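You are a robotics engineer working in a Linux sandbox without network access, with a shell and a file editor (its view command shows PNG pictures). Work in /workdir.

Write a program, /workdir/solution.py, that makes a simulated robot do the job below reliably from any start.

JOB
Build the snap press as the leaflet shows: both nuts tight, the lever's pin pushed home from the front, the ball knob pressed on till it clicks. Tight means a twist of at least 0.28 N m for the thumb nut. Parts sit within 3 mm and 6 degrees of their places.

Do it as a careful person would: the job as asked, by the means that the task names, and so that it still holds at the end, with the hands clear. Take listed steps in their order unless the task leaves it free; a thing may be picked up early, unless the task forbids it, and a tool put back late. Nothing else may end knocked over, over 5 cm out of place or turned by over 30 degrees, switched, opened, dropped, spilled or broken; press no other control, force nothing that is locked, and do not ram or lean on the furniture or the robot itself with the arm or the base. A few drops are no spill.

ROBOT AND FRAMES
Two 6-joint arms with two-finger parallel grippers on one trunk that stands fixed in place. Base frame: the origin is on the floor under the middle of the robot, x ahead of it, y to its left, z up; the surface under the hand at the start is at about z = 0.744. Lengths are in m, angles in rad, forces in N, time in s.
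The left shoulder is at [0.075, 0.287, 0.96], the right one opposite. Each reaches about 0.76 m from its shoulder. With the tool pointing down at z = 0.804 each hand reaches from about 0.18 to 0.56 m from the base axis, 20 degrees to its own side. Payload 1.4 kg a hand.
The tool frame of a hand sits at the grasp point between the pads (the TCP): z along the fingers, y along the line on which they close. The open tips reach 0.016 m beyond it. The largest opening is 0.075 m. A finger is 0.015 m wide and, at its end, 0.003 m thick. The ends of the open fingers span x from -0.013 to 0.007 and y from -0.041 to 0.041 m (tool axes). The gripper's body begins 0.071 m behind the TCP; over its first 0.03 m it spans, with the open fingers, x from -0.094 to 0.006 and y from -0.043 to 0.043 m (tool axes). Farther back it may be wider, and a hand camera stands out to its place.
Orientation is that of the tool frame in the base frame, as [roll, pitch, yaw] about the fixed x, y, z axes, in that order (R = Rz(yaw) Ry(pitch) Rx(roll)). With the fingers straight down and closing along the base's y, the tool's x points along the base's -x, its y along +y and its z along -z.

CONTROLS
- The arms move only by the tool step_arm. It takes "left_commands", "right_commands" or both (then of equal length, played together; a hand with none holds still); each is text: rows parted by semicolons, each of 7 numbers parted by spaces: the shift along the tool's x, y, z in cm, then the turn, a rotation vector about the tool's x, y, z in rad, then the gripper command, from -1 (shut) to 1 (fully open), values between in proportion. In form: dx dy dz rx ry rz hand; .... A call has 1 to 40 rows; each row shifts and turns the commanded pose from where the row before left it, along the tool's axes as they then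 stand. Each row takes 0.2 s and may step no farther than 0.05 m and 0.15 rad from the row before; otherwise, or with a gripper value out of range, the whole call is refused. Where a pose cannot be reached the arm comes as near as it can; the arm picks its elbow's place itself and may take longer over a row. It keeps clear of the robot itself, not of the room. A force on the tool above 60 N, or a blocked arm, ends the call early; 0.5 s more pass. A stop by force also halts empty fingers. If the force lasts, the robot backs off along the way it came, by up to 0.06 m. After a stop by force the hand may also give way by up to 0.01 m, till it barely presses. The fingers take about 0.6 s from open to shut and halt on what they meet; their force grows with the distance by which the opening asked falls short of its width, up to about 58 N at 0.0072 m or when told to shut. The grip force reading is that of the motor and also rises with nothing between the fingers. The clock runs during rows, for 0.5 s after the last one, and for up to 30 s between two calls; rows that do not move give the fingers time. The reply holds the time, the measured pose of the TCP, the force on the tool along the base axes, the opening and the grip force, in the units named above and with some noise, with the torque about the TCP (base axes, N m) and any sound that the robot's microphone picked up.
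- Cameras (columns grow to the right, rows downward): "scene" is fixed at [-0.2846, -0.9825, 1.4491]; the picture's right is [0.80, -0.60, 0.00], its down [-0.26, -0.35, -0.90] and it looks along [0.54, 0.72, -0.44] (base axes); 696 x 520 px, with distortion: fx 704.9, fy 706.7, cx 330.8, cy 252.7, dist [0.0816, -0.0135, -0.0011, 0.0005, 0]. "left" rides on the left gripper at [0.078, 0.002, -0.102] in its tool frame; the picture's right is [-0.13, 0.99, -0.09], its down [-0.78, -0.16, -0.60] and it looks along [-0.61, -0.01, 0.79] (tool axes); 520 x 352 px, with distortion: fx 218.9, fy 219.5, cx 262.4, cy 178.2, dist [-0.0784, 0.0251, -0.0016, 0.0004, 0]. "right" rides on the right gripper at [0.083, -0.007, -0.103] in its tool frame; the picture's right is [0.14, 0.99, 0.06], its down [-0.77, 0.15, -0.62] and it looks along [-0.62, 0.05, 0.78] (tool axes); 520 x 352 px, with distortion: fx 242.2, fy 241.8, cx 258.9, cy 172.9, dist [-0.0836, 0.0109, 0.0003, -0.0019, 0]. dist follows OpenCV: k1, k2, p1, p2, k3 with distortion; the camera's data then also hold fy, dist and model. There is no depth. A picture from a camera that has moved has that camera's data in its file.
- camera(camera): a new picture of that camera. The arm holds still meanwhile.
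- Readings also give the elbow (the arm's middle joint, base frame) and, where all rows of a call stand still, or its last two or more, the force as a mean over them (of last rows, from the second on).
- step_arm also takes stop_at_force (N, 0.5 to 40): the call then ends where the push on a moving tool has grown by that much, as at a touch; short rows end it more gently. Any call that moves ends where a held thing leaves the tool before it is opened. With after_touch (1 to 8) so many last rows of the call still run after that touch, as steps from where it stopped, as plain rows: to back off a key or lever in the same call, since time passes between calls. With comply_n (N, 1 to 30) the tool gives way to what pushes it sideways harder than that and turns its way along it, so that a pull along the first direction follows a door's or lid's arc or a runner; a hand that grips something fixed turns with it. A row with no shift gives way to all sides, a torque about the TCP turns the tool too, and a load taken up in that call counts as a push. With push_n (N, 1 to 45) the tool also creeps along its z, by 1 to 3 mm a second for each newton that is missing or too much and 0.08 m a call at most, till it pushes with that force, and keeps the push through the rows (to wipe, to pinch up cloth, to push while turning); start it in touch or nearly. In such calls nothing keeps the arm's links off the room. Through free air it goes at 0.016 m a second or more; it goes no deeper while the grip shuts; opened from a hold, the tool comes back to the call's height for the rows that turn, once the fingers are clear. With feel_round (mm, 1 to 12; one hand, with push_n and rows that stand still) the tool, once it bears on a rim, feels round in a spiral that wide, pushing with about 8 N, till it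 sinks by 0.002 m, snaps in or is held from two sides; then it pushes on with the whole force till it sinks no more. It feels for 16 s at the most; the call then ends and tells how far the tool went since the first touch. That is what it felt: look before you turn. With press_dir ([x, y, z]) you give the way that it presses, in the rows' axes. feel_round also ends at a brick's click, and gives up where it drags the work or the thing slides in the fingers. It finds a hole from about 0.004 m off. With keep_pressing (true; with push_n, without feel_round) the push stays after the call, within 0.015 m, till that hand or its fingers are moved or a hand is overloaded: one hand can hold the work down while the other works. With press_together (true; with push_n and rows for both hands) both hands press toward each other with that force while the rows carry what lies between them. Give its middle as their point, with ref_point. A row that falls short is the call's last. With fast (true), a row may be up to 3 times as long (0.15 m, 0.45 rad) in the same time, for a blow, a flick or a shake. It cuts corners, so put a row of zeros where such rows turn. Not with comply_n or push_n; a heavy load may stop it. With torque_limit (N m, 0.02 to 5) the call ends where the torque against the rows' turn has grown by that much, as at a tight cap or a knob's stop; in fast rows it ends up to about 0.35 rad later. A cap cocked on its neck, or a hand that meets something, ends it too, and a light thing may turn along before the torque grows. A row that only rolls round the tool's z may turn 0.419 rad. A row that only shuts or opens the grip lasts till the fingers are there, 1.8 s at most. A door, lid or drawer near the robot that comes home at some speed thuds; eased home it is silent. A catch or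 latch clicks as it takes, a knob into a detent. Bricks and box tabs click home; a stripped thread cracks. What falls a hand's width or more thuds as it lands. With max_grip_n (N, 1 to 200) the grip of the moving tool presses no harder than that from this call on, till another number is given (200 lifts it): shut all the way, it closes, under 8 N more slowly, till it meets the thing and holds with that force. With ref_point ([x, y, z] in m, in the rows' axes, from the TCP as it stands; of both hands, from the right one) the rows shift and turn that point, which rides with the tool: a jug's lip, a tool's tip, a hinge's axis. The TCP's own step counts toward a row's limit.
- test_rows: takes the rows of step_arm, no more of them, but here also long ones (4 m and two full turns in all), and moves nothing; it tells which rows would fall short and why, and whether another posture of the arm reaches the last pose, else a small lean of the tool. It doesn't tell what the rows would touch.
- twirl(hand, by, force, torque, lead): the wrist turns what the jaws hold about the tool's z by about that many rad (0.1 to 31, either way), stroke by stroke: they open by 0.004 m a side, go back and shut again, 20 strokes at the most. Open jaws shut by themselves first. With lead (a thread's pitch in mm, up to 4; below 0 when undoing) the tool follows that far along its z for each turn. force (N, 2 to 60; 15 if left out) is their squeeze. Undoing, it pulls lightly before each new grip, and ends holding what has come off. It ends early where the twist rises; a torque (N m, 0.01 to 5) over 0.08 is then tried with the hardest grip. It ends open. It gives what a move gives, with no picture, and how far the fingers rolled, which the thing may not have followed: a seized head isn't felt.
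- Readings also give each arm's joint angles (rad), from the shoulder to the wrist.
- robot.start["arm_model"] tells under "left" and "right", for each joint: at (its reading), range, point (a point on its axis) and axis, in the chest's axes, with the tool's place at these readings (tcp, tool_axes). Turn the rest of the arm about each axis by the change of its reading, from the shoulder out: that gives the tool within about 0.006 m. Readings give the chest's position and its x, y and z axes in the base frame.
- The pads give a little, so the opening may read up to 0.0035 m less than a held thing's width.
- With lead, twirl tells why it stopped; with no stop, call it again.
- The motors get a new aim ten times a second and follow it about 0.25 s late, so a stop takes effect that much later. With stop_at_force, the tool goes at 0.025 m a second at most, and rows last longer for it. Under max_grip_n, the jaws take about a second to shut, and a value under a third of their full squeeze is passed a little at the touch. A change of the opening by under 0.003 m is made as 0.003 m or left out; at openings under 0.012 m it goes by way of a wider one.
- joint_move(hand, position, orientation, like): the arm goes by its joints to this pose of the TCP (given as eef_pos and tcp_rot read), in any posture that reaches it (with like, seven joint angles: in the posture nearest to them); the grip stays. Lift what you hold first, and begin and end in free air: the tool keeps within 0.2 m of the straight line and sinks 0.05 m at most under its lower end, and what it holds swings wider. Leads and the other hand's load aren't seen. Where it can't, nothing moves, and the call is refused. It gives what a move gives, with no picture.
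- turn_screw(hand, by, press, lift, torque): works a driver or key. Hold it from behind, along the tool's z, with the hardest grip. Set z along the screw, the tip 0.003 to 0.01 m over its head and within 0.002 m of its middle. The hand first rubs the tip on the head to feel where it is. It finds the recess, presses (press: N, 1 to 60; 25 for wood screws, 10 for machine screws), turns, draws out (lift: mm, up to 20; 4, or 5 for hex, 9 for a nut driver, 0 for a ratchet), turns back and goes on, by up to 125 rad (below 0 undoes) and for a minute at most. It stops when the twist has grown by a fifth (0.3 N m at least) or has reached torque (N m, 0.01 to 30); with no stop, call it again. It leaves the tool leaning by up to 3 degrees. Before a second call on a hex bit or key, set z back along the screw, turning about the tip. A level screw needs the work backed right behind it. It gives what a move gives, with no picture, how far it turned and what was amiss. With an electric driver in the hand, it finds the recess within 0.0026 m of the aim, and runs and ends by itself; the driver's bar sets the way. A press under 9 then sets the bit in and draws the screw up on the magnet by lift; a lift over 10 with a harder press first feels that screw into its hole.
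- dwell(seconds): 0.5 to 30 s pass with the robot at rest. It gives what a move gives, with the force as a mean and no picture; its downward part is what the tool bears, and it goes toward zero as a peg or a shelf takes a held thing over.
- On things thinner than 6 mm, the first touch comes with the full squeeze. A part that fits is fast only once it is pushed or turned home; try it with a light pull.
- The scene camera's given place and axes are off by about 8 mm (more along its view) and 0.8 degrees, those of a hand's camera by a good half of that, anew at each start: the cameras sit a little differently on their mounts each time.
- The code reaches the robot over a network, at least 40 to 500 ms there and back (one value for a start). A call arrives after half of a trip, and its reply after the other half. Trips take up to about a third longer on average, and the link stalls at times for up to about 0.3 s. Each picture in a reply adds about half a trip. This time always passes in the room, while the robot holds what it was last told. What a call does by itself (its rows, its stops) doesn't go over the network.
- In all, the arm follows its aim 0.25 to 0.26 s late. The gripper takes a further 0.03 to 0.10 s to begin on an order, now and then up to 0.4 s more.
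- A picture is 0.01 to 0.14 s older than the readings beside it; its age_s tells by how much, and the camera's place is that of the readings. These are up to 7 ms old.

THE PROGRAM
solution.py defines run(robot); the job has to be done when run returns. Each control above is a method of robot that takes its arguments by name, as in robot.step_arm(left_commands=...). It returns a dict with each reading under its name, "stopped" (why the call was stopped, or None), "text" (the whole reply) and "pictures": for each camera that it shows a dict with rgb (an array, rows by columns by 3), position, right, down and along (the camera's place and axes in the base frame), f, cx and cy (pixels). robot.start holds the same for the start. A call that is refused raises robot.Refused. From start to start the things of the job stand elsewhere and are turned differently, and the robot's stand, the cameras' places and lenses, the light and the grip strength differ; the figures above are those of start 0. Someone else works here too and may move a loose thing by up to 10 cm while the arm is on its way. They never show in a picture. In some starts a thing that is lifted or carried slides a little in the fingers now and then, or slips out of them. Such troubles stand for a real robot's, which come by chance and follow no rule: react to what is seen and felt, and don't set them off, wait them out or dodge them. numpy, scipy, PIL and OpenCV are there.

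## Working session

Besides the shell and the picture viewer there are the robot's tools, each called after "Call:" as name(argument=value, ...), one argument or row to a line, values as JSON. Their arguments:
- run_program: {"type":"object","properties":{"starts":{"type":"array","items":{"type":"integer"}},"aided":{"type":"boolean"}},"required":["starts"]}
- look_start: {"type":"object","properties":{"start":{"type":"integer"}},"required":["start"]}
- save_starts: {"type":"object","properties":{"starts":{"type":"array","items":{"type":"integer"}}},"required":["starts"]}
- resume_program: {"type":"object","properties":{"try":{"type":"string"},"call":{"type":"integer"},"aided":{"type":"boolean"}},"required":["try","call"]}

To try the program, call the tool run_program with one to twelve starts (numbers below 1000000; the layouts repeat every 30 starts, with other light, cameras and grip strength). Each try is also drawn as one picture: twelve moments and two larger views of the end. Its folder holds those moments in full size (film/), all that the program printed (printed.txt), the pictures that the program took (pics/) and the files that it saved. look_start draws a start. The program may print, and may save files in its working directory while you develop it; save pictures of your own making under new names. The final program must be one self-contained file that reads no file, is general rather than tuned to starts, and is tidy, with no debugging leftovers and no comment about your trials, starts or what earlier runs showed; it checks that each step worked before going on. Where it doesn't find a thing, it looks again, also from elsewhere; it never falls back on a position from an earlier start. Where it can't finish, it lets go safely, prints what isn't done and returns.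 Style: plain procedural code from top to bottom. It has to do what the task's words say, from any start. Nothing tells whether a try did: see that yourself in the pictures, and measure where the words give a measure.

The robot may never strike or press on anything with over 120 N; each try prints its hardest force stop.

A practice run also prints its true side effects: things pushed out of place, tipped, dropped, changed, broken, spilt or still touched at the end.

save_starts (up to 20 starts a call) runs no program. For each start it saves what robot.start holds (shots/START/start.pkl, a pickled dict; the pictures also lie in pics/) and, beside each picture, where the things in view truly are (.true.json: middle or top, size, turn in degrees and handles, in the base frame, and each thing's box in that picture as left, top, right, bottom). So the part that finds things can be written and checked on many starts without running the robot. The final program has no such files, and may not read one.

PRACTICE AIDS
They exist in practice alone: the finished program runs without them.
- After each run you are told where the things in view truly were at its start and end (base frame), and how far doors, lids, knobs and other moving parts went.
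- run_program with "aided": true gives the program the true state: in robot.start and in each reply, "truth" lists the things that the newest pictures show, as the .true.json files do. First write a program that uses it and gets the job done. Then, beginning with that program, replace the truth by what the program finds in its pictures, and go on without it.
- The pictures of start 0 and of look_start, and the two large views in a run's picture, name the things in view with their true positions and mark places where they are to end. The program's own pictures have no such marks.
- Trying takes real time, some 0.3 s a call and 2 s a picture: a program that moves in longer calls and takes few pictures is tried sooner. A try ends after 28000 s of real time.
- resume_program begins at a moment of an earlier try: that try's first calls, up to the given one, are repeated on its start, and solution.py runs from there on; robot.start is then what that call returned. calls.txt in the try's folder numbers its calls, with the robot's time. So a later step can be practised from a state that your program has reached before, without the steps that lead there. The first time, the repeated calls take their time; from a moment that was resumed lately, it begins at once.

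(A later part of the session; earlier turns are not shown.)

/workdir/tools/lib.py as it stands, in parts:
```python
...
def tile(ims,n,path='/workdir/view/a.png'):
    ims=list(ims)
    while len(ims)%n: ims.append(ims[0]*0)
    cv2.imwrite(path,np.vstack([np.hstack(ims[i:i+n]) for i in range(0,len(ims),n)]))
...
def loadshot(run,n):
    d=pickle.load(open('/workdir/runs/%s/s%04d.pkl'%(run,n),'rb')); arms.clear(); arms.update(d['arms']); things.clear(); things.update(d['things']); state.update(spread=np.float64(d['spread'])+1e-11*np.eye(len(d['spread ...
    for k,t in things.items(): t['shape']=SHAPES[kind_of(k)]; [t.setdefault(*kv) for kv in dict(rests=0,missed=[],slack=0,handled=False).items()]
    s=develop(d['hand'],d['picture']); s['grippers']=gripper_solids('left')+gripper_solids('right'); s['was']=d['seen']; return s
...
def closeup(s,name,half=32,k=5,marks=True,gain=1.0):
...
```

Call:
run_program(
  starts=[144,145,146,148,151,154,155,157,159,161,164,166],
)

```text
start 144: the program ran to its end; ended at 1912 s after 1159 calls; force stops 0; side effects: none; picture: runs/058_start144/film.png
truly, at the start (base frame, m): die table middle [0.678, 0.345, 0.749], turned 178.0 degrees; edge fence middle [0.662, -0.305, 0.755], turned -30.0 degrees; lower die middle [0.528, -0.189, 0.776], turned -139.0 degrees; return spring middle [0.442, -0.124, 0.79], turned -87.0 degrees; return spring middle [0.447, -0.234, 0.79], turned -87.0 degrees; guide bar middle [0.372, 0.262, 0.767], turned -52.0 degrees; ram middle [0.559, -0.299, 0.795], turned 99.0 degrees; press head middle [0.548, 0.389, 0.781], turned 177.0 degrees; press lever middle [0.438, 0.333, 0.769], turned -51.0 degrees; pivot pin middle [0.543, -0.244, 0.771], turned 58.0 degrees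; thumb nut middle [0.445, -0.179, 0.772], turned -35.0 degrees; thumb nut middle [0.45, -0.289, 0.772], turned -164.0 degrees; ball knob middle [0.372, -0.1, 0.757], turned 17.0 degrees; cone spring middle [0.433, -0.469, 0.775], turned -100.0 degrees; tension disc middle [0.443, -0.412, 0.769], turned -100.0 degrees; tension nut middle [0.494, -0.48, 0.773], turned -100.0 degrees
truly, at the end (base frame, m): die table middle [0.484, 0.063, 0.766], turned 91.0 degrees; lower die middle [0.484, 0.063, 0.772], turned -155.0 degrees; return spring middle [0.486, -0.005, 0.784], turned 119.0 degrees; return spring middle [0.483, 0.132, 0.784], turned -44.0 degrees; guide bar middle [0.484, 0.063, 0.814], turned -89.0 degrees; ram middle [0.484, 0.063, 0.838], turned 143.0 degrees; press head middle [0.484, 0.062, 0.872], turned -89.0 degrees; press lever middle [0.483, 0.112, 0.889], turned 49.0 degrees; pivot pin middle [0.479, 0.039, 0.891], turned -90.0 degrees; thumb nut middle [0.483, 0.132, 0.864], turned 90.0 degrees; thumb nut middle [0.486, -0.006, 0.864], turned -4.0 degrees; ball knob middle [0.482, 0.189, 0.887], turned -178.0 degrees; tension disc middle [0.443, -0.412, 0.769], turned -100.0 degrees; cone spring middle [0.433, -0.469, 0.775], turned -100.0 degrees; parts board middle [0.447, 0.323, 0.751], turned -50.0 degrees; felt washer middle [0.504, -0.423, 0.769], turned -100.0 degrees
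BUILT
2063

start 145: the program ran to its end; ended at 1579 s after 958 calls; force stops 0; side effects: none; picture: runs/058_start145/film.png
truly, at the start (base frame, m): die table middle [0.703, 0.229, 0.746], turned 16.0 degrees; edge fence middle [0.281, -0.393, 0.752], turned -5.0 degrees; lower die middle [0.458, -0.305, 0.773], turned -155.0 degrees; return spring middle [0.378, -0.236, 0.786], turned -94.0 degrees; return spring middle [0.37, -0.342, 0.786], turned -94.0 degrees; guide bar middle [0.34, 0.204, 0.764], turned 76.0 degrees; ram middle [0.467, -0.415, 0.791], turned 121.0 degrees; press head middle [0.573, 0.271, 0.777], turned -128.0 degrees; press lever middle [0.423, 0.209, 0.766], turned -110.0 degrees; pivot pin middle [0.463, -0.36, 0.768], turned -93.0 degrees; thumb nut middle [0.374, -0.289, 0.769], turned -48.0 degrees; thumb nut middle [0.366, -0.395, 0.769], turned 27.0 degrees; ball knob middle [0.316, -0.295, 0.754], turned -91.0 degrees; peg board middle [0.372, -0.315, 0.753], turned -94.0 degrees; parts board middle [0.414, 0.198, 0.749], turned -110.0 degrees; pin rack middle [0.463, -0.36, 0.757], turned -85.0 degrees
truly, at the end (base frame, m): die table middle [0.437, -0.048, 0.763], turned -97.0 degrees; edge fence middle [0.474, -0.052, 0.77], turned 84.0 degrees; lower die middle [0.437, -0.048, 0.769], turned -139.0 degrees; return spring middle [0.445, 0.019, 0.781], turned 97.0 degrees; return spring middle [0.43, -0.114, 0.781], turned -170.0 degrees; guide bar middle [0.437, -0.048, 0.81], turned 83.0 degrees; ram middle [0.437, -0.048, 0.833], turned -178.0 degrees; press head middle [0.437, -0.048, 0.867], turned -96.0 degrees; press lever middle [0.442, 0.0, 0.882], turned 83.0 degrees; pivot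 pin middle [0.429, -0.07, 0.884], turned -97.0 degrees; thumb nut middle [0.445, 0.019, 0.858], turned 39.0 degrees; thumb nut middle [0.429, -0.114, 0.858], turned 141.0 degrees; ball knob middle [0.45, 0.074, 0.879], turned -9.0 degrees; peg board middle [0.372, -0.315, 0.753], turned -94.0 degrees; pin rack middle [0.463, -0.36, 0.757], turned -85.0 degrees; parts board middle [0.414, 0.198, 0.749], turned -110.0 degrees
BUILT
1767

start 146: the program ran to its end; ended at 1877 s after 881 calls; force stops 0; side effects: none; picture: runs/058_start146/film.png
truly, at the start (base frame, m): die table middle [0.613, 0.577, 0.754], turned -44.0 degrees; edge fence middle [0.676, -0.167, 0.76], turned 6.0 degrees; lower die middle [0.511, -0.029, 0.78], turned -156.0 degrees; return spring middle [0.425, -0.033, 0.793], turned -79.0 degrees; return spring middle [0.445, -0.136, 0.793], turned -79.0 degrees; guide bar middle [0.313, 0.458, 0.771], turned 71.0 degrees; ram middle [0.525, -0.137, 0.798], turned 148.0 degrees; press head middle [0.353, 0.29, 0.775], turned -178.0 degrees; press lever middle [0.433, 0.457, 0.774], turned 98.0 degrees; pivot pin middle [0.518, -0.083, 0.775], turned -31.0 degrees; thumb nut middle [0.435, -0.084, 0.776], turned -85.0 degrees; thumb nut middle [0.455, -0.188, 0.776], turned 155.0 degrees; ball knob middle [0.354, -0.091, 0.762], turned -107.0 degrees; cone spring middle [0.467, -0.382, 0.781], turned -65.0 degrees; tension disc middle [0.442, -0.328, 0.775], turned -65.0 degrees; peg board middle [0.483, -0.342, 0.763], turned -65.0 degrees
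truly, at the end (base frame, m): die table middle [0.458, 0.157, 0.771], turned 94.0 degrees; edge fence middle [0.495, 0.158, 0.777], turned 93.0 degrees; lower die middle [0.458, 0.156, 0.776], turned -120.0 degrees; return spring middle [0.462, 0.09, 0.788], turned -63.0 degrees; return spring middle [0.455, 0.222, 0.788], turned -33.0 degrees; guide bar middle [0.458, 0.156, 0.817], turned -87.0 degrees; ram middle [0.458, 0.157, 0.84], turned 172.0 degrees; press head middle [0.458, 0.156, 0.873], turned -87.0 degrees; press lever middle [0.455, 0.203, 0.888], turned 78.0 degrees; pivot pin middle [0.454, 0.133, 0.89], turned 94.0 degrees; thumb nut middle [0.454, 0.222, 0.864], turned -50.0 degrees; thumb nut middle [0.462, 0.091, 0.864], turned -150.0 degrees; ball knob middle [0.449, 0.277, 0.887], turned 4.0 degrees; tension disc middle [0.442, -0.328, 0.775], turned -65.0 degrees; cone spring middle [0.467, -0.382, 0.781], turned -65.0 degrees; felt washer middle [0.499, -0.302, 0.775], turned -65.0 degrees
BUILT
1819

start 148: the program ran to its end; ended at 1919 s after 901 calls; force stops 0; side effects: none; picture: runs/058_start148/film.png
truly, at the start (base frame, m): die table middle [0.642, 0.254, 0.743], turned 0.0 degrees; edge fence middle [0.616, -0.461, 0.749], turned -12.0 degrees; lower die middle [0.47, -0.229, 0.77], turned 3.0 degrees; return spring middle [0.394, -0.25, 0.784], turned -99.0 degrees; return spring middle [0.376, -0.358, 0.784], turned -99.0 degrees; guide bar middle [0.305, 0.222, 0.759], turned 84.0 degrees; ram middle [0.506, -0.337, 0.789], turned -34.0 degrees; press head middle [0.633, 0.302, 0.775], turned 85.0 degrees; press lever middle [0.394, 0.233, 0.762], turned -96.0 degrees; pivot pin middle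 [0.488, -0.283, 0.765], turned 4.0 degrees; thumb nut middle [0.385, -0.304, 0.766], turned -156.0 degrees; thumb nut middle [0.367, -0.412, 0.766], turned 42.0 degrees; ball knob middle [0.311, -0.282, 0.751], turned -7.0 degrees; peg board middle [0.381, -0.331, 0.75], turned -99.0 degrees; parts board middle [0.391, 0.214, 0.745], turned -96.0 degrees; pin rack middle [0.488, -0.283, 0.753], turned -71.0 degrees
truly, at the end (base frame, m): die table middle [0.426, -0.046, 0.76], turned -91.0 degrees; edge fence middle [0.464, -0.046, 0.767], turned 89.0 degrees; lower die middle [0.426, -0.046, 0.766], turned -11.0 degrees; return spring middle [0.427, 0.023, 0.778], turned -60.0 degrees; return spring middle [0.425, -0.114, 0.778], turned -119.0 degrees; guide bar middle [0.425, -0.046, 0.808], turned 89.0 degrees; ram middle [0.426, -0.046, 0.832], turned -7.0 degrees; press head middle [0.425, -0.045, 0.866], turned -91.0 degrees; press lever middle [0.426, 0.004, 0.882], turned 90.0 degrees; pivot pin middle [0.419, -0.069, 0.885], turned -91.0 degrees; thumb nut middle [0.427, 0.023, 0.858], turned 26.0 degrees; thumb nut middle [0.424, -0.115, 0.858], turned -118.0 degrees; ball knob middle [0.427, 0.082, 0.879], turned -179.0 degrees; peg board middle [0.381, -0.331, 0.75], turned -99.0 degrees; parts board middle [0.391, 0.214, 0.745], turned -96.0 degrees; pin rack middle [0.489, -0.283, 0.753], turned -71.0 degrees
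BUILT
1888

start 151: the program ran to its end; ended at 2052 s after 1134 calls; force stops 0; side effects: none; picture: runs/058_start151/film.png
truly, at the start (base frame, m): die table middle [0.696, 0.461, 0.74], turned 12.0 degrees; edge fence middle [0.77, -0.101, 0.747], turned 31.0 degrees; lower die middle [0.593, -0.131, 0.768], turned 127.0 degrees; return spring middle [0.47, -0.046, 0.782], turned -81.0 degrees; return spring middle [0.486, -0.157, 0.782], turned -81.0 degrees; guide bar middle [0.33, 0.428, 0.758], turned -80.0 degrees; ram middle [0.574, -0.245, 0.787], turned 176.0 degrees; press head middle [0.4, 0.186, 0.772], turned -49.0 degrees; press lever middle [0.443, 0.444, 0.761], turned 126.0 degrees; pivot pin middle [0.583, -0.188, 0.763], turned -139.0 degrees; thumb nut middle [0.478, -0.102, 0.764], turned 85.0 degrees; thumb nut middle [0.495, -0.212, 0.764], turned -119.0 degrees; ball knob middle [0.396, -0.119, 0.749], turned -78.0 degrees; cone spring middle [0.475, -0.435, 0.765], turned -102.0 degrees; tension disc middle [0.487, -0.381, 0.759], turned -102.0 degrees; tension nut middle [0.533, -0.448, 0.763], turned -102.0 degrees
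truly, at the end (base frame, m): die table middle [0.504, 0.14, 0.758], turned -84.0 degrees; edge fence middle [0.543, 0.143, 0.765], turned -85.0 degrees; lower die middle [0.504, 0.14, 0.764], turned 165.0 degrees; return spring middle [0.497, 0.209, 0.776], turned 153.0 degrees; return spring middle [0.511, 0.071, 0.776], turned -57.0 degrees; guide bar middle [0.504, 0.14, 0.807], turned 96.0 degrees; ram middle [0.504, 0.14, 0.831], turned -149.0 degrees; press head middle [0.504, 0.14, 0.866], turned -84.0 degrees; press lever middle [0.498, 0.19, 0.883], turned 98.0 degrees; pivot pin middle [0.499, 0.116, 0.885], turned -84.0 degrees; thumb nut middle [0.497, 0.209, 0.858], turned -162.0 degrees; thumb nut middle [0.511, 0.07, 0.858], turned -20.0 degrees; ball knob middle [0.489, 0.268, 0.88], turned 3.0 degrees; tension disc middle [0.487, -0.381, 0.759], turned -102.0 degrees; cone spring middle [0.475, -0.435, 0.765], turned -102.0 degrees; peg board middle [0.51, -0.415, 0.748], turned -102.0 degrees
BUILT
2194

start 154: the program ran to its end; ended at 1303 s after 752 calls; force stops 0; side effects: none; picture: runs/058_start154/film.png
truly, at the start (base frame, m): die table middle [0.772, 0.32, 0.738], turned 53.0 degrees; edge fence middle [0.624, -0.344, 0.744], turned 57.0 degrees; lower die middle [0.554, -0.257, 0.765], turned -144.0 degrees; return spring middle [0.45, -0.207, 0.778], turned -99.0 degrees; return spring middle [0.432, -0.314, 0.778], turned -99.0 degrees; guide bar middle [0.429, 0.3, 0.755], turned -91.0 degrees; ram middle [0.545, -0.369, 0.783], turned 31.0 degrees; press head middle [0.466, 0.158, 0.77], turned 82.0 degrees; press lever middle [0.517, 0.281, 0.758], turned 141.0 degrees; pivot pin middle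 [0.55, -0.313, 0.759], turned -89.0 degrees; thumb nut middle [0.441, -0.261, 0.76], turned 59.0 degrees; thumb nut middle [0.424, -0.367, 0.76], turned 101.0 degrees; ball knob middle [0.371, -0.185, 0.746], turned -110.0 degrees; peg board middle [0.437, -0.287, 0.745], turned -99.0 degrees; pin rack middle [0.55, -0.313, 0.748], turned -94.0 degrees; tension disc middle [0.43, -0.508, 0.758], turned -119.0 degrees
truly, at the end (base frame, m): die table middle [0.518, -0.038, 0.755], turned 86.0 degrees; edge fence middle [0.556, -0.04, 0.761], turned 85.0 degrees; lower die middle [0.519, -0.038, 0.761], turned -147.0 degrees; return spring middle [0.524, 0.029, 0.772], turned -51.0 degrees; return spring middle [0.513, -0.105, 0.772], turned 130.0 degrees; guide bar middle [0.519, -0.038, 0.802], turned 85.0 degrees; ram middle [0.519, -0.038, 0.825], turned 60.0 degrees; press head middle [0.518, -0.038, 0.859], turned -95.0 degrees; press lever middle [0.517, 0.281, 0.758], turned 84.0 degrees; pivot pin middle [0.549, -0.313, 0.759], turned -89.0 degrees; thumb nut middle [0.524, 0.029, 0.851], turned -169.0 degrees; thumb nut middle [0.424, -0.367, 0.76], turned 101.0 degrees; ball knob middle [0.371, -0.185, 0.746], turned -110.0 degrees; peg board middle [0.437, -0.287, 0.745], turned -99.0 degrees; tension disc middle [0.43, -0.508, 0.758], turned -119.0 degrees; parts board middle [0.518, 0.262, 0.74], turned -102.0 degrees
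the nut 1 cannot be fitted
1347

start 155: the program ran to its end; ended at 1577 s after 844 calls; force stops 0; side effects: none; picture: runs/058_start155/film.png
truly, at the start (base frame, m): die table middle [0.73, 0.428, 0.744], turned 178.0 degrees; edge fence middle [0.337, -0.399, 0.75], turned 130.0 degrees; lower die middle [0.516, -0.176, 0.77], turned 54.0 degrees; return spring middle [0.434, -0.167, 0.784], turned -95.0 degrees; return spring middle [0.424, -0.274, 0.784], turned -95.0 degrees; guide bar middle [0.395, 0.351, 0.76], turned 92.0 degrees; ram middle [0.521, -0.287, 0.789], turned -22.0 degrees; press head middle [0.429, 0.157, 0.765], turned -151.0 degrees; press lever middle [0.478, 0.368, 0.762], turned -92.0 degrees; pivot pin middle [0.519, -0.231, 0.765], turned 46.0 degrees; thumb nut middle [0.429, -0.221, 0.766], turned -55.0 degrees; thumb nut middle [0.419, -0.328, 0.766], turned -78.0 degrees; ball knob middle [0.338, -0.164, 0.752], turned -51.0 degrees; tension disc middle [0.382, -0.505, 0.764], turned -39.0 degrees; felt washer middle [0.42, -0.457, 0.764], turned -39.0 degrees; cone spring middle [0.427, -0.541, 0.77], turned -39.0 degrees
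truly, at the end (base frame, m): die table middle [0.485, 0.046, 0.761], turned 87.0 degrees; lower die middle [0.485, 0.046, 0.767], turned 37.0 degrees; return spring middle [0.481, -0.021, 0.778], turned -43.0 degrees; return spring middle [0.489, 0.113, 0.778], turned -58.0 degrees; guide bar middle [0.485, 0.047, 0.808], turned -93.0 degrees; ram middle [0.485, 0.046, 0.831], turned 23.0 degrees; press head middle [0.485, 0.046, 0.864], turned -94.0 degrees; press lever middle [0.489, 0.094, 0.88], turned 88.0 degrees; pivot pin middle [0.478, 0.023, 0.882], turned -94.0 degrees; thumb nut middle [0.489, 0.113, 0.856], turned -72.0 degrees; thumb nut middle [0.481, -0.021, 0.856], turned -56.0 degrees; ball knob middle [0.494, 0.169, 0.877], turned -67.0 degrees; felt washer middle [0.42, -0.457, 0.764], turned -39.0 degrees; tension disc middle [0.382, -0.505, 0.764], turned -39.0 degrees; peg board middle [0.427, -0.247, 0.751], turned -96.0 degrees; tension nut middle [0.465, -0.493, 0.768], turned -39.0 degrees
BUILT
1703

start 157: the program ran to its end; ended at 1695 s after 957 calls; force stops 0; side effects: none; picture: runs/058_start157/film.png
truly, at the start (base frame, m): die table middle [0.662, 0.275, 0.753], turned 56.0 degrees; edge fence middle [0.654, -0.359, 0.759], turned 123.0 degrees; lower die middle [0.462, -0.236, 0.78], turned -166.0 degrees; return spring middle [0.369, -0.174, 0.793], turned -82.0 degrees; return spring middle [0.384, -0.281, 0.793], turned -82.0 degrees; guide bar middle [0.353, 0.273, 0.77], turned 84.0 degrees; ram middle [0.47, -0.347, 0.798], turned 118.0 degrees; press head middle [0.322, 0.108, 0.761], turned 45.0 degrees; press lever middle [0.45, 0.298, 0.773], turned 154.0 degrees; pivot pin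 middle [0.466, -0.292, 0.775], turned -85.0 degrees; thumb nut middle [0.377, -0.228, 0.775], turned 47.0 degrees; thumb nut middle [0.391, -0.335, 0.775], turned -118.0 degrees; ball knob middle [0.325, -0.29, 0.761], turned -89.0 degrees; peg board middle [0.38, -0.255, 0.76], turned -82.0 degrees; pin rack middle [0.466, -0.292, 0.763], turned -86.0 degrees; tension disc middle [0.377, -0.454, 0.774], turned -119.0 degrees
truly, at the end (base frame, m): die table middle [0.448, 0.004, 0.77], turned 86.0 degrees; lower die middle [0.449, 0.004, 0.776], turned -168.0 degrees; return spring middle [0.453, 0.071, 0.788], turned -65.0 degrees; return spring middle [0.445, -0.064, 0.788], turned -5.0 degrees; guide bar middle [0.449, 0.004, 0.817], turned -93.0 degrees; ram middle [0.449, 0.004, 0.84], turned 172.0 degrees; press head middle [0.449, 0.005, 0.874], turned -94.0 degrees; press lever middle [0.451, 0.053, 0.89], turned 93.0 degrees; pivot pin middle [0.441, -0.018, 0.892], turned -95.0 degrees; thumb nut middle [0.453, 0.071, 0.866], turned 132.0 degrees; thumb nut middle [0.444, -0.064, 0.866], turned 2.0 degrees; ball knob middle [0.455, 0.129, 0.887], turned -7.0 degrees; tension disc middle [0.377, -0.454, 0.774], turned -119.0 degrees; peg board middle [0.38, -0.255, 0.76], turned -82.0 degrees; cone spring middle [0.348, -0.507, 0.781], turned -119.0 degrees; pin rack middle [0.466, -0.292, 0.763], turned -86.0 degrees
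BUILT
1697

start 159: the program ran to its end; ended at 2339 s after 1328 calls; force stops 0; side effects: none; picture: runs/058_start159/film.png
truly, at the start (base frame, m): die table middle [0.673, 0.374, 0.75], turned -125.0 degrees; edge fence middle [0.615, -0.344, 0.756], turned 72.0 degrees; lower die middle [0.527, -0.193, 0.777], turned -48.0 degrees; return spring middle [0.456, -0.166, 0.791], turned -102.0 degrees; return spring middle [0.433, -0.274, 0.791], turned -102.0 degrees; guide bar middle [0.368, 0.259, 0.766], turned -52.0 degrees; ram middle [0.526, -0.307, 0.796], turned -179.0 degrees; press head middle [0.595, 0.442, 0.758], turned 46.0 degrees; press lever middle [0.451, 0.306, 0.769], turned -179.0 degrees; pivot pin middle [0.527, -0.25, 0.772], turned -34.0 degrees; thumb nut middle [0.444, -0.22, 0.773], turned -29.0 degrees; thumb nut middle [0.421, -0.328, 0.773], turned 87.0 degrees; ball knob middle [0.342, -0.138, 0.758], turned -55.0 degrees; tension disc middle [0.409, -0.459, 0.77], turned -74.0 degrees; cone spring middle [0.426, -0.514, 0.776], turned -74.0 degrees; peg board middle [0.447, -0.478, 0.758], turned -74.0 degrees
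truly, at the end (base frame, m): die table middle [0.483, 0.02, 0.767], turned 90.0 degrees; edge fence middle [0.523, 0.02, 0.774], turned -90.0 degrees; lower die middle [0.484, 0.02, 0.773], turned -56.0 degrees; return spring middle [0.483, -0.049, 0.785], turned 60.0 degrees; return spring middle [0.485, 0.09, 0.785], turned -62.0 degrees; guide bar middle [0.484, 0.02, 0.816], turned -90.0 degrees; ram middle [0.484, 0.02, 0.84], turned -148.0 degrees; press head middle [0.484, 0.021, 0.874], turned -91.0 degrees; press lever middle [0.485, 0.071, 0.89], turned 88.0 degrees; pivot pin middle [0.477, -0.003, 0.893], turned 90.0 degrees; thumb nut middle [0.484, 0.089, 0.866], turned -24.0 degrees; thumb nut middle [0.483, -0.049, 0.866], turned 137.0 degrees; ball knob middle [0.486, 0.149, 0.887], turned -129.0 degrees; tension disc middle [0.409, -0.459, 0.77], turned -74.0 degrees; parts board middle [0.456, 0.295, 0.751], turned -74.0 degrees; peg board middle [0.439, -0.247, 0.757], turned -102.0 degrees
BUILT
2560

start 161: the program ran to its end; ended at 1826 s after 1098 calls; force stops 0; side effects: none; picture: runs/058_start161/film.png
truly, at the start (base frame, m): die table middle [0.464, 0.17, 0.737], turned 179.0 degrees; edge fence middle [0.453, -0.435, 0.743], turned -156.0 degrees; lower die middle [0.497, -0.199, 0.764], turned 19.0 degrees; return spring middle [0.425, -0.199, 0.778], turned -99.0 degrees; return spring middle [0.406, -0.307, 0.778], turned -99.0 degrees; guide bar middle [0.341, 0.349, 0.753], turned -67.0 degrees; ram middle [0.487, -0.313, 0.783], turned 38.0 degrees; press head middle [0.61, 0.387, 0.759], turned -20.0 degrees; press lever middle [0.424, 0.334, 0.755], turned -102.0 degrees; pivot pin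 middle [0.492, -0.256, 0.759], turned -151.0 degrees; thumb nut middle [0.416, -0.253, 0.76], turned -68.0 degrees; thumb nut middle [0.397, -0.362, 0.76], turned 171.0 degrees; ball knob middle [0.342, -0.113, 0.745], turned -126.0 degrees; peg board middle [0.411, -0.28, 0.744], turned -99.0 degrees; pin rack middle [0.492, -0.256, 0.748], turned -95.0 degrees; tension disc middle [0.397, -0.521, 0.756], turned -94.0 degrees
truly, at the end (base frame, m): die table middle [0.462, 0.008, 0.755], turned 91.0 degrees; edge fence middle [0.501, 0.009, 0.761], turned -90.0 degrees; lower die middle [0.463, 0.008, 0.761], turned 12.0 degrees; return spring middle [0.463, -0.06, 0.772], turned -82.0 degrees; return spring middle [0.462, 0.078, 0.772], turned -42.0 degrees; guide bar middle [0.463, 0.009, 0.803], turned 91.0 degrees; ram middle [0.463, 0.009, 0.826], turned 76.0 degrees; press head middle [0.463, 0.008, 0.861], turned -89.0 degrees; press lever middle [0.462, 0.058, 0.876], turned 84.0 degrees; pivot pin middle [0.458, -0.015, 0.879], turned 91.0 degrees; thumb nut middle [0.462, 0.077, 0.852], turned -91.0 degrees; thumb nut middle [0.463, -0.06, 0.852], turned 13.0 degrees; ball knob middle [0.461, 0.135, 0.873], turned 1.0 degrees; peg board middle [0.411, -0.28, 0.744], turned -100.0 degrees; parts board middle [0.423, 0.311, 0.739], turned -102.0 degrees; tension disc middle [0.397, -0.521, 0.756], turned -94.0 degrees
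BUILT
1869

start 164: the program ran to its end; ended at 1787 s after 876 calls; force stops 0; side effects: none; picture: runs/058_start164/film.png
truly, at the start (base frame, m): die table middle [0.59, 0.374, 0.747], turned 68.0 degrees; edge fence middle [0.581, -0.231, 0.753], turned 169.0 degrees; lower die middle [0.446, -0.085, 0.774], turned -128.0 degrees; return spring middle [0.356, -0.09, 0.787], turned -88.0 degrees; return spring middle [0.359, -0.198, 0.787], turned -88.0 degrees; guide bar middle [0.299, 0.4, 0.765], turned 72.0 degrees; ram middle [0.441, -0.197, 0.792], turned 59.0 degrees; press head middle [0.483, 0.446, 0.784], turned 136.0 degrees; press lever middle [0.379, 0.397, 0.766], turned -95.0 degrees; pivot pin middle [0.443, -0.141, 0.768], turned 176.0 degrees; thumb nut middle [0.357, -0.144, 0.769], turned 91.0 degrees; thumb nut middle [0.36, -0.252, 0.769], turned 56.0 degrees; ball knob middle [0.274, -0.124, 0.755], turned 147.0 degrees; peg board middle [0.358, -0.171, 0.754], turned -88.0 degrees; pin rack middle [0.443, -0.141, 0.757], turned -93.0 degrees; tension disc middle [0.369, -0.378, 0.765], turned -109.0 degrees
truly, at the end (base frame, m): die table middle [0.398, 0.083, 0.764], turned -91.0 degrees; edge fence middle [0.436, 0.083, 0.77], turned -91.0 degrees; lower die middle [0.399, 0.083, 0.77], turned -99.0 degrees; return spring middle [0.398, 0.015, 0.782], turned -135.0 degrees; return spring middle [0.4, 0.151, 0.782], turned 151.0 degrees; guide bar middle [0.399, 0.083, 0.812], turned -91.0 degrees; ram middle [0.398, 0.083, 0.835], turned 94.0 degrees; press head middle [0.398, 0.083, 0.869], turned -91.0 degrees; press lever middle [0.399, 0.132, 0.884], turned 89.0 degrees; pivot pin middle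 [0.392, 0.06, 0.887], turned 88.0 degrees; thumb nut middle [0.399, 0.151, 0.86], turned 109.0 degrees; thumb nut middle [0.397, 0.015, 0.86], turned 81.0 degrees; ball knob middle [0.4, 0.208, 0.882], turned 6.0 degrees; tension disc middle [0.369, -0.378, 0.765], turned -109.0 degrees; cone spring middle [0.351, -0.429, 0.771], turned -109.0 degrees; felt washer middle [0.423, -0.397, 0.765], turned -109.0 degrees
BUILT
1838

start 166: the program ran to its end; ended at 1418 s after 837 calls; force stops 0; side effects: none; picture: runs/058_start166/film.png
truly, at the start (base frame, m): die table middle [0.665, 0.318, 0.752], turned -22.0 degrees; edge fence middle [0.49, -0.409, 0.758], turned 74.0 degrees; lower die middle [0.497, -0.179, 0.779], turned -158.0 degrees; return spring middle [0.425, -0.152, 0.793], turned -100.0 degrees; return spring middle [0.407, -0.26, 0.793], turned -100.0 degrees; guide bar middle [0.356, 0.258, 0.768], turned 93.0 degrees; ram middle [0.504, -0.292, 0.797], turned -127.0 degrees; press head middle [0.473, 0.396, 0.782], turned -101.0 degrees; press lever middle [0.41, 0.278, 0.771], turned 86.0 degrees; pivot pin middle [0.501, -0.236, 0.774], turned -54.0 degrees; thumb nut middle [0.416, -0.206, 0.775], turned -41.0 degrees; thumb nut middle [0.397, -0.313, 0.775], turned 111.0 degrees; ball knob middle [0.34, -0.132, 0.76], turned -83.0 degrees; cone spring middle [0.375, -0.535, 0.775], turned -114.0 degrees; tension disc middle [0.396, -0.487, 0.769], turned -114.0 degrees; tension nut middle [0.426, -0.558, 0.773], turned -114.0 degrees
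truly, at the end (base frame, m): die table middle [0.449, -0.004, 0.769], turned -93.0 degrees; edge fence middle [0.487, -0.006, 0.776], turned 87.0 degrees; lower die middle [0.449, -0.004, 0.775], turned -174.0 degrees; return spring middle [0.446, -0.072, 0.787], turned 85.0 degrees; return spring middle [0.454, 0.064, 0.787], turned -65.0 degrees; guide bar middle [0.449, -0.004, 0.817], turned 87.0 degrees; ram middle [0.449, -0.004, 0.84], turned -87.0 degrees; press head middle [0.449, -0.004, 0.875], turned -93.0 degrees; press lever middle [0.451, 0.045, 0.89], turned 89.0 degrees; pivot pin middle [0.441, -0.027, 0.893], turned -94.0 degrees; thumb nut middle [0.453, 0.064, 0.866], turned 69.0 degrees; thumb nut middle [0.446, -0.072, 0.866], turned -83.0 degrees; ball knob middle [0.455, 0.122, 0.887], turned -6.0 degrees; parts board middle [0.406, 0.267, 0.753], turned -89.0 degrees; tension disc middle [0.396, -0.487, 0.769], turned -114.0 degrees; peg board middle [0.411, -0.233, 0.759], turned -100.0 degrees
BUILT
1511
```

```bash
cd /workdir; grep -n "CHECKPOINT" runs/058_start154/log.txt; awk '/CHECKPOINT.*nut 1/{f=1} f' runs/058_start154/log.txt | cut -c1-200 | head -150; cat src/l_nuts.py
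```

```text
17:CHECKPOINT 20 0 die table t=22
79:CHECKPOINT 112 1 lower die t=197
109:CHECKPOINT 149 2 fence t=246
141:CHECKPOINT 190 3 spring 1 t=300
178:CHECKPOINT 234 4 spring 2 t=359
217:CHECKPOINT 279 5 guide bar t=430
261:CHECKPOINT 332 6 ram t=510
291:CHECKPOINT 369 7 head t=561
347:CHECKPOINT 443 8 nut 1 t=668
493:CHECKPOINT 750 stop t=1297
494:CHECKPOINT 752 end t=1303
CHECKPOINT 443 8 nut 1 t=668
pick nut 1 right 0.3 skew 0
   look 446 r ba66 he56 sp66 pe77 ra81 nu66 nu68 lo58 ra57 gu62 di58 kn76
   look 448 r ba67 he49 sp65 pe72 ra82 nu68 nu67 lo47 ra51 gu64 di60 fe74 kn60
   look 452 r ba60 sp59 pe66 ra82 nu61 nu58 gu64 di56 fe77 kn65
grip nut 1 right w 26.8 26.0 s 0.957 [ 0.5 -0.5  0.1]
   look 456 r ba56 sp67 lo58 gu63 di50 fe69
carry nut 1 0.1 0.0
   look 459 r he61 sp68 ra60 gu61
   look 460 l ba58 gu75
       [ 0.   0.  17.9] None [ 0.6  1.6 23.5] [ 0.6 -0.6  0.3] [-1.  -0.2  0.1]
       [ 0.6  1.  17.9] [0. 0. 0.] [-0.4  0.8 18.6] [0.1 0.2 0.2] [-1.6 -1.8 -0.7]
       [-0.4  0.8 17.9] [0. 0. 0.] [-2.1 -1.  13.9] [ 3.5 -2.2 -0. ] [ 1.3  0.9 -0.1]
       [-1.5 -2.6 15.9] None [-3.8 -4.  11.4] [ 3.7 -2.1  0.1] [1.9 1.  0.5]
   look 465 r he67 sp71 ra53 gu62
   look 466 l ba58 gu75
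       [-1.5 -2.6 13.9] None [-1.1 -2.3 15.4] [ 4.4 -2.7  0.1] [-0.8 -0.1  0.1]
       [-1.5 -2.6  8.9] [ 0.   0.  -2.5] [-3.5 -4.1  8.4] [ 4.  -2.1 -0.1] [-2.5 -1.4  2.9]
       [-0.6 -2.   8.9] [ 0.225  0.39  -2.5  ] [-3.  -3.7 10.4] [ 4.2 -2.3 -0.1] [-1.3 -0.6  2. ]
       [ 0.2 -1.3  8.9] [ 0.45   0.779 -2.5  ] [-3.1 -3.7 10.5] [ 3.9 -1.9 -0. ] [-1.  -1.2  2.8]
       [ 1.1 -0.6  8.9] [ 0.675  1.169 -2.5  ] [-0.5 -1.5 10.4] [ 4.3 -2.4  0. ] [-2.1 -1.7  2.8]
       [1.5 0.3 8.9] [ 0.9    1.559 -2.5  ] [-0.5 -1.1 10.4] [ 4.3 -2.4  0. ] [-1.7 -1.7  1.2]
       [1.9 1.2 8.9] [ 1.125  1.949 -2.5  ] [1.  1.3 7.1] [ 3.8 -2.6  0. ] [-1.5 -1.   0.8]
       [2.3 2.1 8.9] [ 1.35   2.338 -2.5  ] [0.8 1.4 6.8] [ 3.8 -2.5  0.1] [-3.6 -1.8  2.1]
       [2.8 3.  8.9] [ 1.575  2.728 -2.5  ] [1.  1.4 6.3] [ 3.6 -2.3  0.1] [-7.3 -4.1  1.7]
       [3.2 3.9 8.9] [ 1.8    3.118 -2.5  ] [1.  1.3 6.3] [ 3.5 -2.4  0.3] [-6.  -4.9  1. ]
       [0.  0.  6.9] [-0.  -0.  -2.5] [-0.1  1.9  7. ] [0.6 0.1 0.3] [-1.4 -2.   1.6]
       [0.  0.  6.9] [-0.  -0.  -2.5] [-0.2  1.7  7.2] [  0.4  -0.1 -14.5] [-1.6  0.   2. ]
       [0.  0.  6.9] [-0.  -0.  -2.5] [0.1 1.4 7.3] [  0.4  -0.1 -29.7] [-0.3 -1.2  0.8]
       [ 0.1  1.4 11.3] [0.  0.  3.5] [-0.3  0.7  6.8] [  0.1   0.1 -30. ] [-2.4 -2.6 -5.2]
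entered nut 1 1
   look 484 r ba56 he61 sp70 lo70 ra59 gu60 di77
   look 485 l gu75 le69
confirm nut 1 [0.64 0.78] [-0.2  0.5  6.4 -0.5 -0.4 -0. ]
tighten nut 1 left 20 45 6.4
   look 488 l he62 sp77 nu63 ra47 gu71 le58
      stroke 6.0 mm -0.03 Nm 0.0257 17.8 [-0.2 -0.7  0.2]
      stroke 5.5 mm 0.01 Nm 0.0257 15.4 [-0.4  1.9 -1.7]
      stroke 5.0 mm 0.02 Nm 0.026 19.4 [-1.8  0.5 -0.4]
      stroke 4.5 mm 0.05 Nm 0.026 24.0 [-0.5  0.1  0.4]
      stroke 4.1 mm 0.06 Nm 0.0257 18.6 [-2.4  0.9  0.6]
      stroke 3.6 mm 0.05 Nm 0.0254 14.7 [-0.6 -0.4  0. ]
      stroke 3.1 mm 0.05 Nm 0.0258 19.1 [-0.8 -0.3 -0.1]
      stroke 2.6 mm 0.05 Nm 0.026 18.7 [-2.8  1.4 -0.5]
      stroke 2.2 mm 0.02 Nm 0.0241 2.4 [2.4 1.4 1.9]
      stroke 1.7 mm 0.07 Nm 0.0235 0.1 [-0.1  1.5  1.3]
      stroke 1.7 mm 0.05 Nm 0.0257 50.9 [ 0.8 -1.1  2.4]
      stroke 1.7 mm 0.05 Nm 0.0257 50.8 [-0.2 -1.6  2.1]
      stroke 1.6 mm 0.05 Nm 0.0257 51.0 [-1.  -1.6  3.4]
      stroke 1.6 mm 0.04 Nm 0.0257 51.1 [-1.4 -2.8  2.8]
      stroke 1.6 mm 0.05 Nm 0.0257 50.9 [-1.7 -1.5  2.4]
      stroke 1.6 mm 0.03 Nm 0.0257 51.2 [-1.7 -1.6  2.3]
      stroke 1.5 mm 0.04 Nm 0.0257 50.6 [-2.4 -0.1  2.2]
      stroke 1.5 mm 0.05 Nm 0.0257 51.2 [-2.3  0.2  4.6]
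      stroke 1.5 mm 0.07 Nm 0.0257 50.9 [-3.3 -0.8  2.1]
      stroke 1.5 mm 0.04 Nm 0.0257 50.9 [-0.8 -0.8  3.3]
      stroke 1.4 mm 0.03 Nm 0.0257 51.0 [-3.5  1.3 -0.3]
      stroke 1.4 mm 0.01 Nm 0.0257 51.5 [-2.6  0.2  0.4]
      stroke 1.4 mm 0.05 Nm 0.0257 51.1 [-3.6  0.3  0.6]
      stroke 1.4 mm 0.02 Nm 0.0257 51.1 [-2.8  0.   1.2]
      stroke 1.3 mm 0.05 Nm 0.0257 50.9 [-3.9 -0.4  0.3]
      stroke 1.3 mm -0.04 Nm 0.0257 51.4 [-1.8  0.4  0.9]
      stroke 1.3 mm -0.02 Nm 0.0257 51.0 [-2.6  0.3  0.1]
      stroke 1.3 mm 0.04 Nm 0.0257 50.6 [-4.5  2.4 -0.1]
      stroke 1.2 mm 0.04 Nm 0.0257 50.9 [-1.4  0.5  0.3]
      stroke 0.8 mm 0.05 Nm 0.026 24.4 [ 0.  -0.7 -0.3]
      stroke 0.3 mm -0.02 Nm 0.0259 18.4 [-2.6  0.7  0.4]
      stroke -0.2 mm 0.02 Nm 0.0234 0.2 [-4.9  1.8  0.9]
   look 581 l he69
confirm nut 1 [0.63] [-0.1  0.2 -0.5 -0.7 -0.4 -0. ]
tighten nut 1 left 20 45 0
   look 583 l he64 nu59 ra49 gu72 le60
      stroke -0.5 mm 0.12 Nm 0.0254 18.7 [-0.8 -0.5 -0.5]
   [591] stopped in row 13 (left hand): the held thing left the tool; the commanded pose is now the measured one stopped in row 13 (left hand): the held thing left the tool; the commanded pose is now 
      stroke -0.9 mm 0.04 Nm 0.0238 0.0 [-2.   0.2  0.9]
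   look 598 l he65
confirm nut 1 [0.69] [-0.1  0.2 -0.1 -0.6 -0.1 -0. ]
tighten nut 1 left 20 38 0
   look 601 l he69 sp71 nu59 ra59 gu72 le58
   [604] stopped in row 15 (left hand): the held thing left the tool; the commanded pose is now the measured one stopped in row 15 (left hand): the held thing left the tool; the commanded pose is now 
      stroke -0.5 mm 0.04 Nm 0.0232 0.2 [ 0.  -1.9 -0.3]
   look 611 l ba57 he66
confirm nut 1 [0.59] [-0.   0.1 -0.  -1.3 -0.8 -0. ]
tighten nut 1 left 20 45 0
   look 614 l he66 nu62 ra46 gu70 le59
   [617] stopped in row 8 (left hand): the held thing left the tool; the commanded pose is now the measured one stopped in row 8 (left hand): the held thing left the tool; the commanded pose is now th
      stroke -0.5 mm -0.03 Nm 0.0242 0.0 [ 3.8 -2.   0.5]
   look 624 l he64
confirm nut 1 [0.68] [-0.2  0.2 -0.1 -0.8  0.3 -0. ]
tighten nut 1 left 20 38 0
   look 627 l he69 nu53 ra54 gu62 le62
   [630] stopped in row 8 (left hand): the held thing left the tool; the commanded pose is now the measured one stopped in row 8 (left hand): the held thing left the tool; the commanded pose is now th
      stroke -0.5 mm 0.01 Nm 0.0239 0.3 [ 0.1 -0.1  0.6]
   look 637 l ba57 he64
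confirm nut 1 [0.58] [-0.2  0.2  0.2 -0.8  0.2  0. ]
tighten nut 1 left 20 45 0.2
   look 640 l he63 nu62 ra51 gu67 le62
      stroke -0.3 mm 0.29 Nm 0.0259 23.7 [-0.7  0.3  0.3]
   look 650 l he67
confirm nut 1 [0.7] [-0.1  0.2 -0.3 -0.6 -0.1 -0. ]
tighten nut 1 left 20 38 0
   look 652 l he67 nu54 ra49 gu66 le62
   [655] stopped in row 11 (left hand): the held thing left the tool; the commanded pose is now the measured one stopped in row 11 (left hand): the held thing left the tool; the commanded pose is now 
      stroke -0.5 mm 0.07 Nm 0.024 0.3 [ 0.1 -2.5 -0.8]
   look 662 l ba56 he68
confirm nut 1 [0.63] [-0.2  0.2  0.2 -0.4  0.1  0. ]
tighten nut 1 left 20 45 0.2
   look 665 l he61 nu59 ra46 gu64 le59
      stroke -0.3 mm 0.21 Nm 0.026 22.8 [-0.8 -1.5 -0.1]
   look 675 l he68
confirm nut 1 [0.69] [-0.1  0.2 -0.  -1.3  0.4  0. ]
tighten nut 1 left 20 38 0
   look 677 l he69 nu53 ra52 gu67 le63
   [680] stopped in row 19 (left hand): the held thing left the tool; the commanded pose is now the measured one stopped in row 19 (left hand): the held thing left the tool; the commanded pose is now 
      stroke -0.5 mm -0.03 Nm 0.0238 0.5 [ 0.3 -0.5 -0.9]
   look 687 l ba58 he67
confirm nut 1 [0.59] [-0.1  0.1  0.1 -0.8  0.2 -0. ]
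tighten nut 1 left 20 45 0.1
   look 690 l he63 nu61 ra47 gu67 le58
      stroke -0.4 mm 0.18 Nm 0.0258 20.8 [-2.   0.6  0.4]
   look 700 l he65
confirm nut 1 [0.64] [-0.2  0.3 -0.2 -0.4  0.6  0. ]
tighten nut 1 left 20 38 0
   look 702 l he68 nu51 ra46 gu67 le62
      stroke -0.5 mm 0.04 Nm 0.0235 0.1 [-0.5 -0.7  1.4]
   look 712 l he66
confirm nut 1 [0.63] [-0.1  0.1  0.1 -0.9  0.2 -0. ]
tighten nut 1 left 20 45 0.1
   look 714 l he60 sp76 nu62 ra50 gu72 le60
   [717] stopped in row 12 (left hand): the held thing left the tool; the commanded pose is now the measured one stopped in row 12 (left hand): the held thing left the tool; the commanded pose is now 
      stroke -0.4 mm 0.04 Nm 0.0241 0.1 [-0.2 -0.4 -0.9]
   look 724 l ba59 he65
confirm nut 1 [0.67] [-0.3  0.4  0.1 -0.2  0.8  0. ]
tighten nut 1 left 20 38 0.1
   look 727 l he69 sp71 nu51 ra57 gu69 le60
   [730] stopped in row 10 (left hand): the held thing left the tool; the commanded pose is now the measured one stopped in row 10 (left hand): the held thing left the tool; the commanded pose is now 
      stroke -0.4 mm 0.06 Nm 0.0224 0.2 [ 1.4 -1.5  0.1]
   look 737 l ba57 he64
confirm nut 1 [0.5] [-0.2  0.2  0.1 -0.2 -0.4  0. ]
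tighten nut 1 left 20 45 0.1
   look 740 l he60 nu65 ra44 gu65 le60
   [743] stopped in row 13 (left hand): the held thing left the tool; the commanded pose is now the measured one stopped in row 13 (left hand): the held thing left the tool; the commanded pose is now 
      stroke -0.4 mm 0.05 Nm 0.0235 0.0 [-3.5 -0.4  0.5]
   look 750 l he70
confirm nut 1 [0.62] [-0.   0.   0.2 -1.3  0.1 -0. ]
STOPPED the nut 1 cannot be fitted
CHECKPOINT 750 stop t=1297
CHECKPOINT 752 end t=1303
# ---------------------------------------------------------------- the nuts

TIGHT = 0.28
PITCH = 1.25
STEP = 7.5
STROKE = turn(EZ, -np.arange(0, 600, STEP))


def stroke_costs(name, hand, grasp, width):
    return cost_of(name, hand, seat_of(name) @ STROKE @ grasp, np.full(len(STROKE), width + 3 * JAW_PLAY), 0.02 * EZ)


def widest_stroke(name):
    """The hand that turns a nut farthest at one go, and its tool poses in the seat's frame."""
    strokes = []
    for hand, grasp, width in [(hand, *hold) for hand in HANDS for hold in zip(*grasps_of(name, hand)[:2])]:
        costs = stroke_costs(name, hand, grasp, width)
        for limit in (1.2, 5):
            for run in np.split(np.arange(len(STROKE)), np.flatnonzero(costs > limit)):
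                if len(run) > 3:
                    strokes.append((len(run) / limit * (limit + 0.8 - costs[run[1:]].mean()) / limit, hand, STROKE[run[1:]] @ grasp))
    if not strokes:
        raise Trouble('no hand can turn the ' + name)
    return max(strokes, key=lambda stroke: stroke[0])[1:]


def start_thread(name, mouth):
    """Turns a nut on a little and tries it with a light pull."""
    for angle in (0, -15, -30):
        low = move_part(name, (mouth - 0.003) * EZ, angle * DEG * EZ, -2.5 * EZ)
    high = move_part(name, low + 0.004 * EZ, -30 * DEG * EZ, 3.5 * EZ)
    return high[2] < low[2] + 0.0025 and length(high[:2]) < 0.006


def tighten(name):
    """Runs a nut down with a grip that slips on it once it is snug, then twists it tight with the full grip."""
    hand, tools = widest_stroke(name)
    arm, size, snug, firm = arms[hand], things[name]['size'] * MM, False, 0
    width, height = 28 * size, max(offset_of(name)[2], 0)
    print('tighten', name, hand, len(tools), round(np.arccos(-tools[0, 2, 2]) / DEG), round(height * 1000, 1))
    park(OTHER[hand])
    arm['opening'] = width + 3 * JAW_PLAY
    go(hand, joints_wanted(hand, backed_off(seat_of(name) @ shift(z=height) @ tools[0], 0.035)))
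    if look(hand)['seen'].get(name, 1) < 0.2:
        things[name]['lost'] = True
        raise Trouble('the %s is not to be seen on its stud' % name)
    for _ in range(int(16 * 360 / STEP / (len(tools) - 1))):
        stroke = seat_of(name) @ shift(z=max(height + 0.001, -0.0005)) @ tools
        glide(hand, stroke[0], 0.006)
        set_jaws(hand, 0 if snug else width - 0.003)
        if arm['width'] < width - 0.005:
            break
        for part in np.array_split(stroke[1:], len(stroke) - 1 if snug else 1):
            kept_hold = follow(hand, joints_wanted(hand, part), np.zeros(6))
            height -= len(part) * STEP / 360 * PITCH * size
            twist, squeeze = arm['torque'][2], arm['squeeze']
            print('      stroke %.1f mm %.2f Nm' % (height * 1000, twist), arm['width'], arm['squeeze'], arm['force'])
            # Pads that grip poorly slip before the twist is twice what is asked for; then less will do, felt four times.
            firm += snug and twist > 1.5 * TIGHT
            if twist > 2 * TIGHT or firm == 4:
                break
        if snug and (twist > 2 * TIGHT or firm == 4):
            things[name]['fast'] = True
            break
        set_jaws(hand, width + 3 * JAW_PLAY)
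        follow(hand, joints_wanted(hand, stroke[::-1]))
        snug = twist > 0.6 * TIGHT or height < -0.003 or not kept_hold or squeeze < 2
    withdraw(hand, width + 3 * JAW_PLAY)
    seen = find_in_seat(name, [look(hand, ['base', 'head'])], things[name]['fast'])
    # This view from above tells little of its height: a nut that seems high is sought from the sides.
    things[name]['lost'] = not seen or offset_of(name)[2] > 0.0015
```

```bash
cd /workdir; sed -n 575,600p runs/058_start154/calls.txt | cut -c1-260; grep -n -i "nut" src/b_shapes.py src/h_grasps.py; cat src/f_motion.py
```

```text
575 948.6 s step_arm
576 953.4 s step_arm
577 955.3 s step_arm
578 956.8 s step_arm
579 958.2 s step_arm
580 959.9 s step_arm
581 960.0 s camera
582 963.4 s step_arm
583 963.5 s camera
584 965.7 s step_arm
585 967.1 s step_arm
586 971.8 s step_arm
587 973.2 s step_arm
588 978.1 s step_arm
589 979.1 s step_arm
590 980.6 s step_arm
591 983.6 s step_arm
592 984.9 s step_arm
593 990.8 s step_arm
594 992.8 s step_arm
595 994.3 s step_arm
596 995.7 s step_arm
597 997.4 s step_arm
598 997.6 s camera
599 1001.2 s step_arm
600 1002.0 s joint_move
src/b_shapes.py:109:    'nut': shape('dark', rod(13.4, (0, 13)), bore(5.9, (0, 13)), bore(4.3, (0, 13))),
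src/h_grasps.py:21:    'nut': (ROUND, [((0, 0, 10), EX, 28, 0), ((5, 0, 6.5), EZ, 13, 4)]),
src/h_grasps.py:38:    'nut 1': ('base', shift(0, 70, 117.7), (10.3,)),
src/h_grasps.py:39:    'nut 2': ('base', shift(0, -70, 117.7), (10.3,)),
src/h_grasps.py:44:ON_PEGS = {'lower die': 13, 'ram': 26, 'pin': 27, 'spring': 6, 'nut': 6}
# ---------------------------------------------------------------- moving
# A joint rests anywhere within its friction's play around its command. So commands lead the wanted
# angles by a bias and by that play, both of which are learnt from the moves made in free air.

WEIGHTS = {'die table': 0.5, 'fence': 0.8, 'guide bar': 1.6, 'ram': 0.4, 'head': 2.0, 'lever': 1.6}
STRIDE = np.array([0.08, 0.08, 0.08, 0.13, 0.13, 0.14])


class Trouble(Exception):
    """A step did not work."""


def foot_error(hand, frames):
    errors = arms[hand]['errors']
    step = errors[10:16] + errors[17:23] + np.zeros(frames.shape[:-2] + (6,))
    step[..., :3] += np.cross(errors[13:16], frames[..., :3, 3] - FOOT[hand])
    return step


def joints_wanted(hand, tool):
    """The joint readings at which the tool truly has this pose."""
    return joints_for(hand, nudged(tool, -foot_error(hand, tool))) - arms[hand]['to_joints'] @ arms[hand]['errors']


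def check_holds():
    for name, thing in things.items():
        if thing['hand'] and arms[thing['hand']]['width'] < 0.004:
            believe(name, frame_of(name), thing['size'], slopes_of(name), doubt_of(5, 5, 5, 5))
            thing['lost'] = True
            raise Trouble('the %s slipped out' % name)


def command(hand, aims, **options):
    """Sends commanded tool poses as rows."""
    arm, rows = arms[hand], []
    for aim in aims:
        step = difference(aim, arm['aim'])
        count = int(max(length(step[:3]) / 0.048, length(step[3:]) / 0.145)) + 1
        for _ in range(count):
            local = in_axes_of(arm['aim'])[:6, :6] @ step / count
            rows.append(' '.join('%.6f' % value for value in (*local[:3] * 100, *local[3:], 2 * arm['opening'] / OPEN - 1)))
            arm['aim'] = nudged(arm['aim'], step / count)
    for first in range(0, len(rows), 40):
        reply = state['robot'].step_arm(**{hand + '_commands': ';'.join(rows[first:first + 40])}, **options)
        take_readings(reply)
        if 'knob' in held_by(hand) and re.search('heard:.*(snap|click)', reply['text']):
            things['knob']['fast'] = True
        # A stop sets the commanded pose of both arms to the measured one.
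        for halted in arms.values() if reply['stopped'] else [arm] * ('out of reach' in reply['text']):
            halted.update(aim=halted['read'], load=np.zeros(6), adrift=True)
        check_holds()
        if arm['aim'] is arm['read']:
            return False
    return True


def reset_aim(hand):
    """After a stop the commanded pose is only roughly known; this sets it to where the tool is."""
    arm, where = arms[hand], [list(state['readings'][hand + key]) for key in ('_eef_pos', '_tcp_rot', '_joint angles')]
    try:
        reply = state['robot'].joint_move(hand=hand, position=where[0], orientation=where[1], like=where[2])
    except state['robot'].Refused:
        return
    arm.update(aim=arm['read'], adrift=bool(reply['stopped']))
    take_readings(reply)
    check_holds()


def payload(hand, joints):
    """The joint torques that bear what a hand holds."""
    torques, tool = np.zeros(6), tool_at(hand, joints)
    for name in held_by(hand):
        middle = apply(tool @ things[name]['frame'], things[name]['shape']['middle'][None] * MM)[0]
        torques += WEIGHTS.get(name, 0) * (lever_arm(middle - tool[:3, 3]) @ jacobian(hand, joints))[2]
    return torques


def follow(hand, path, load=None):
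    """Takes the joints through these angles, one set a row, while their extra torques rise to the load."""
    arm = arms[hand]
    heading = np.clip(np.diff(np.vstack([arm['joints'], path]), axis=0) / 0.001, -1, 1)
    loads = np.linspace(arm['load'], np.zeros(6) if load is None else load, len(path) + 1)[1:]
    leads = arm['bias'] + heading * FRICTION + (loads + payload(hand, path[-1])) / STIFFNESS
    aims = tool_at(hand, np.clip(path + leads, LOWEST + 0.01, HIGHEST - 0.01))
    done = command(hand, [*aims, aims[-1]])
    if done and load is None and not arm['load'].any():
        arm['bias'] = np.clip(arm['bias'] + 0.2 * np.clip(path[-1] - arm['joints'], -0.01, 0.01), -0.02, 0.02)
    arm['load'] = loads[-1] * done
    return done


def glide(hand, tool, stride=0.012, load=None):
    """Moves the tool straight to a pose."""
    start = arms[hand]['tool']
    steps = between(np.zeros(6), difference(tool, start), stride * np.array([1, 1, 1, 8, 8, 8]))
    return follow(hand, joints_wanted(hand, nudged(start, steps)), load)


def torques_for(hand, point, force, torque=(0, 0, 0)):
    arm = arms[hand]
    return np.r_[force, torque] @ lever_arm(point - arm['tool'][:3, 3]) @ jacobian(hand, arm['joints'])


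def set_jaws(hand, opening):
    arms[hand]['opening'] = min(opening, OPEN)
    command(hand, [arms[hand]['aim']] * 3)
```

```bash
cd /workdir/tools; python - <<'E'
from lib import *
ims=[]
for n in (488,581,583,598,601,611,614,624):
    s=loadshot('058_start154',n); ims.append(closeup(s,'nut 1',half=45,k=4,marks=False))
tile(ims,4)
E
```

```text
(no output)
```

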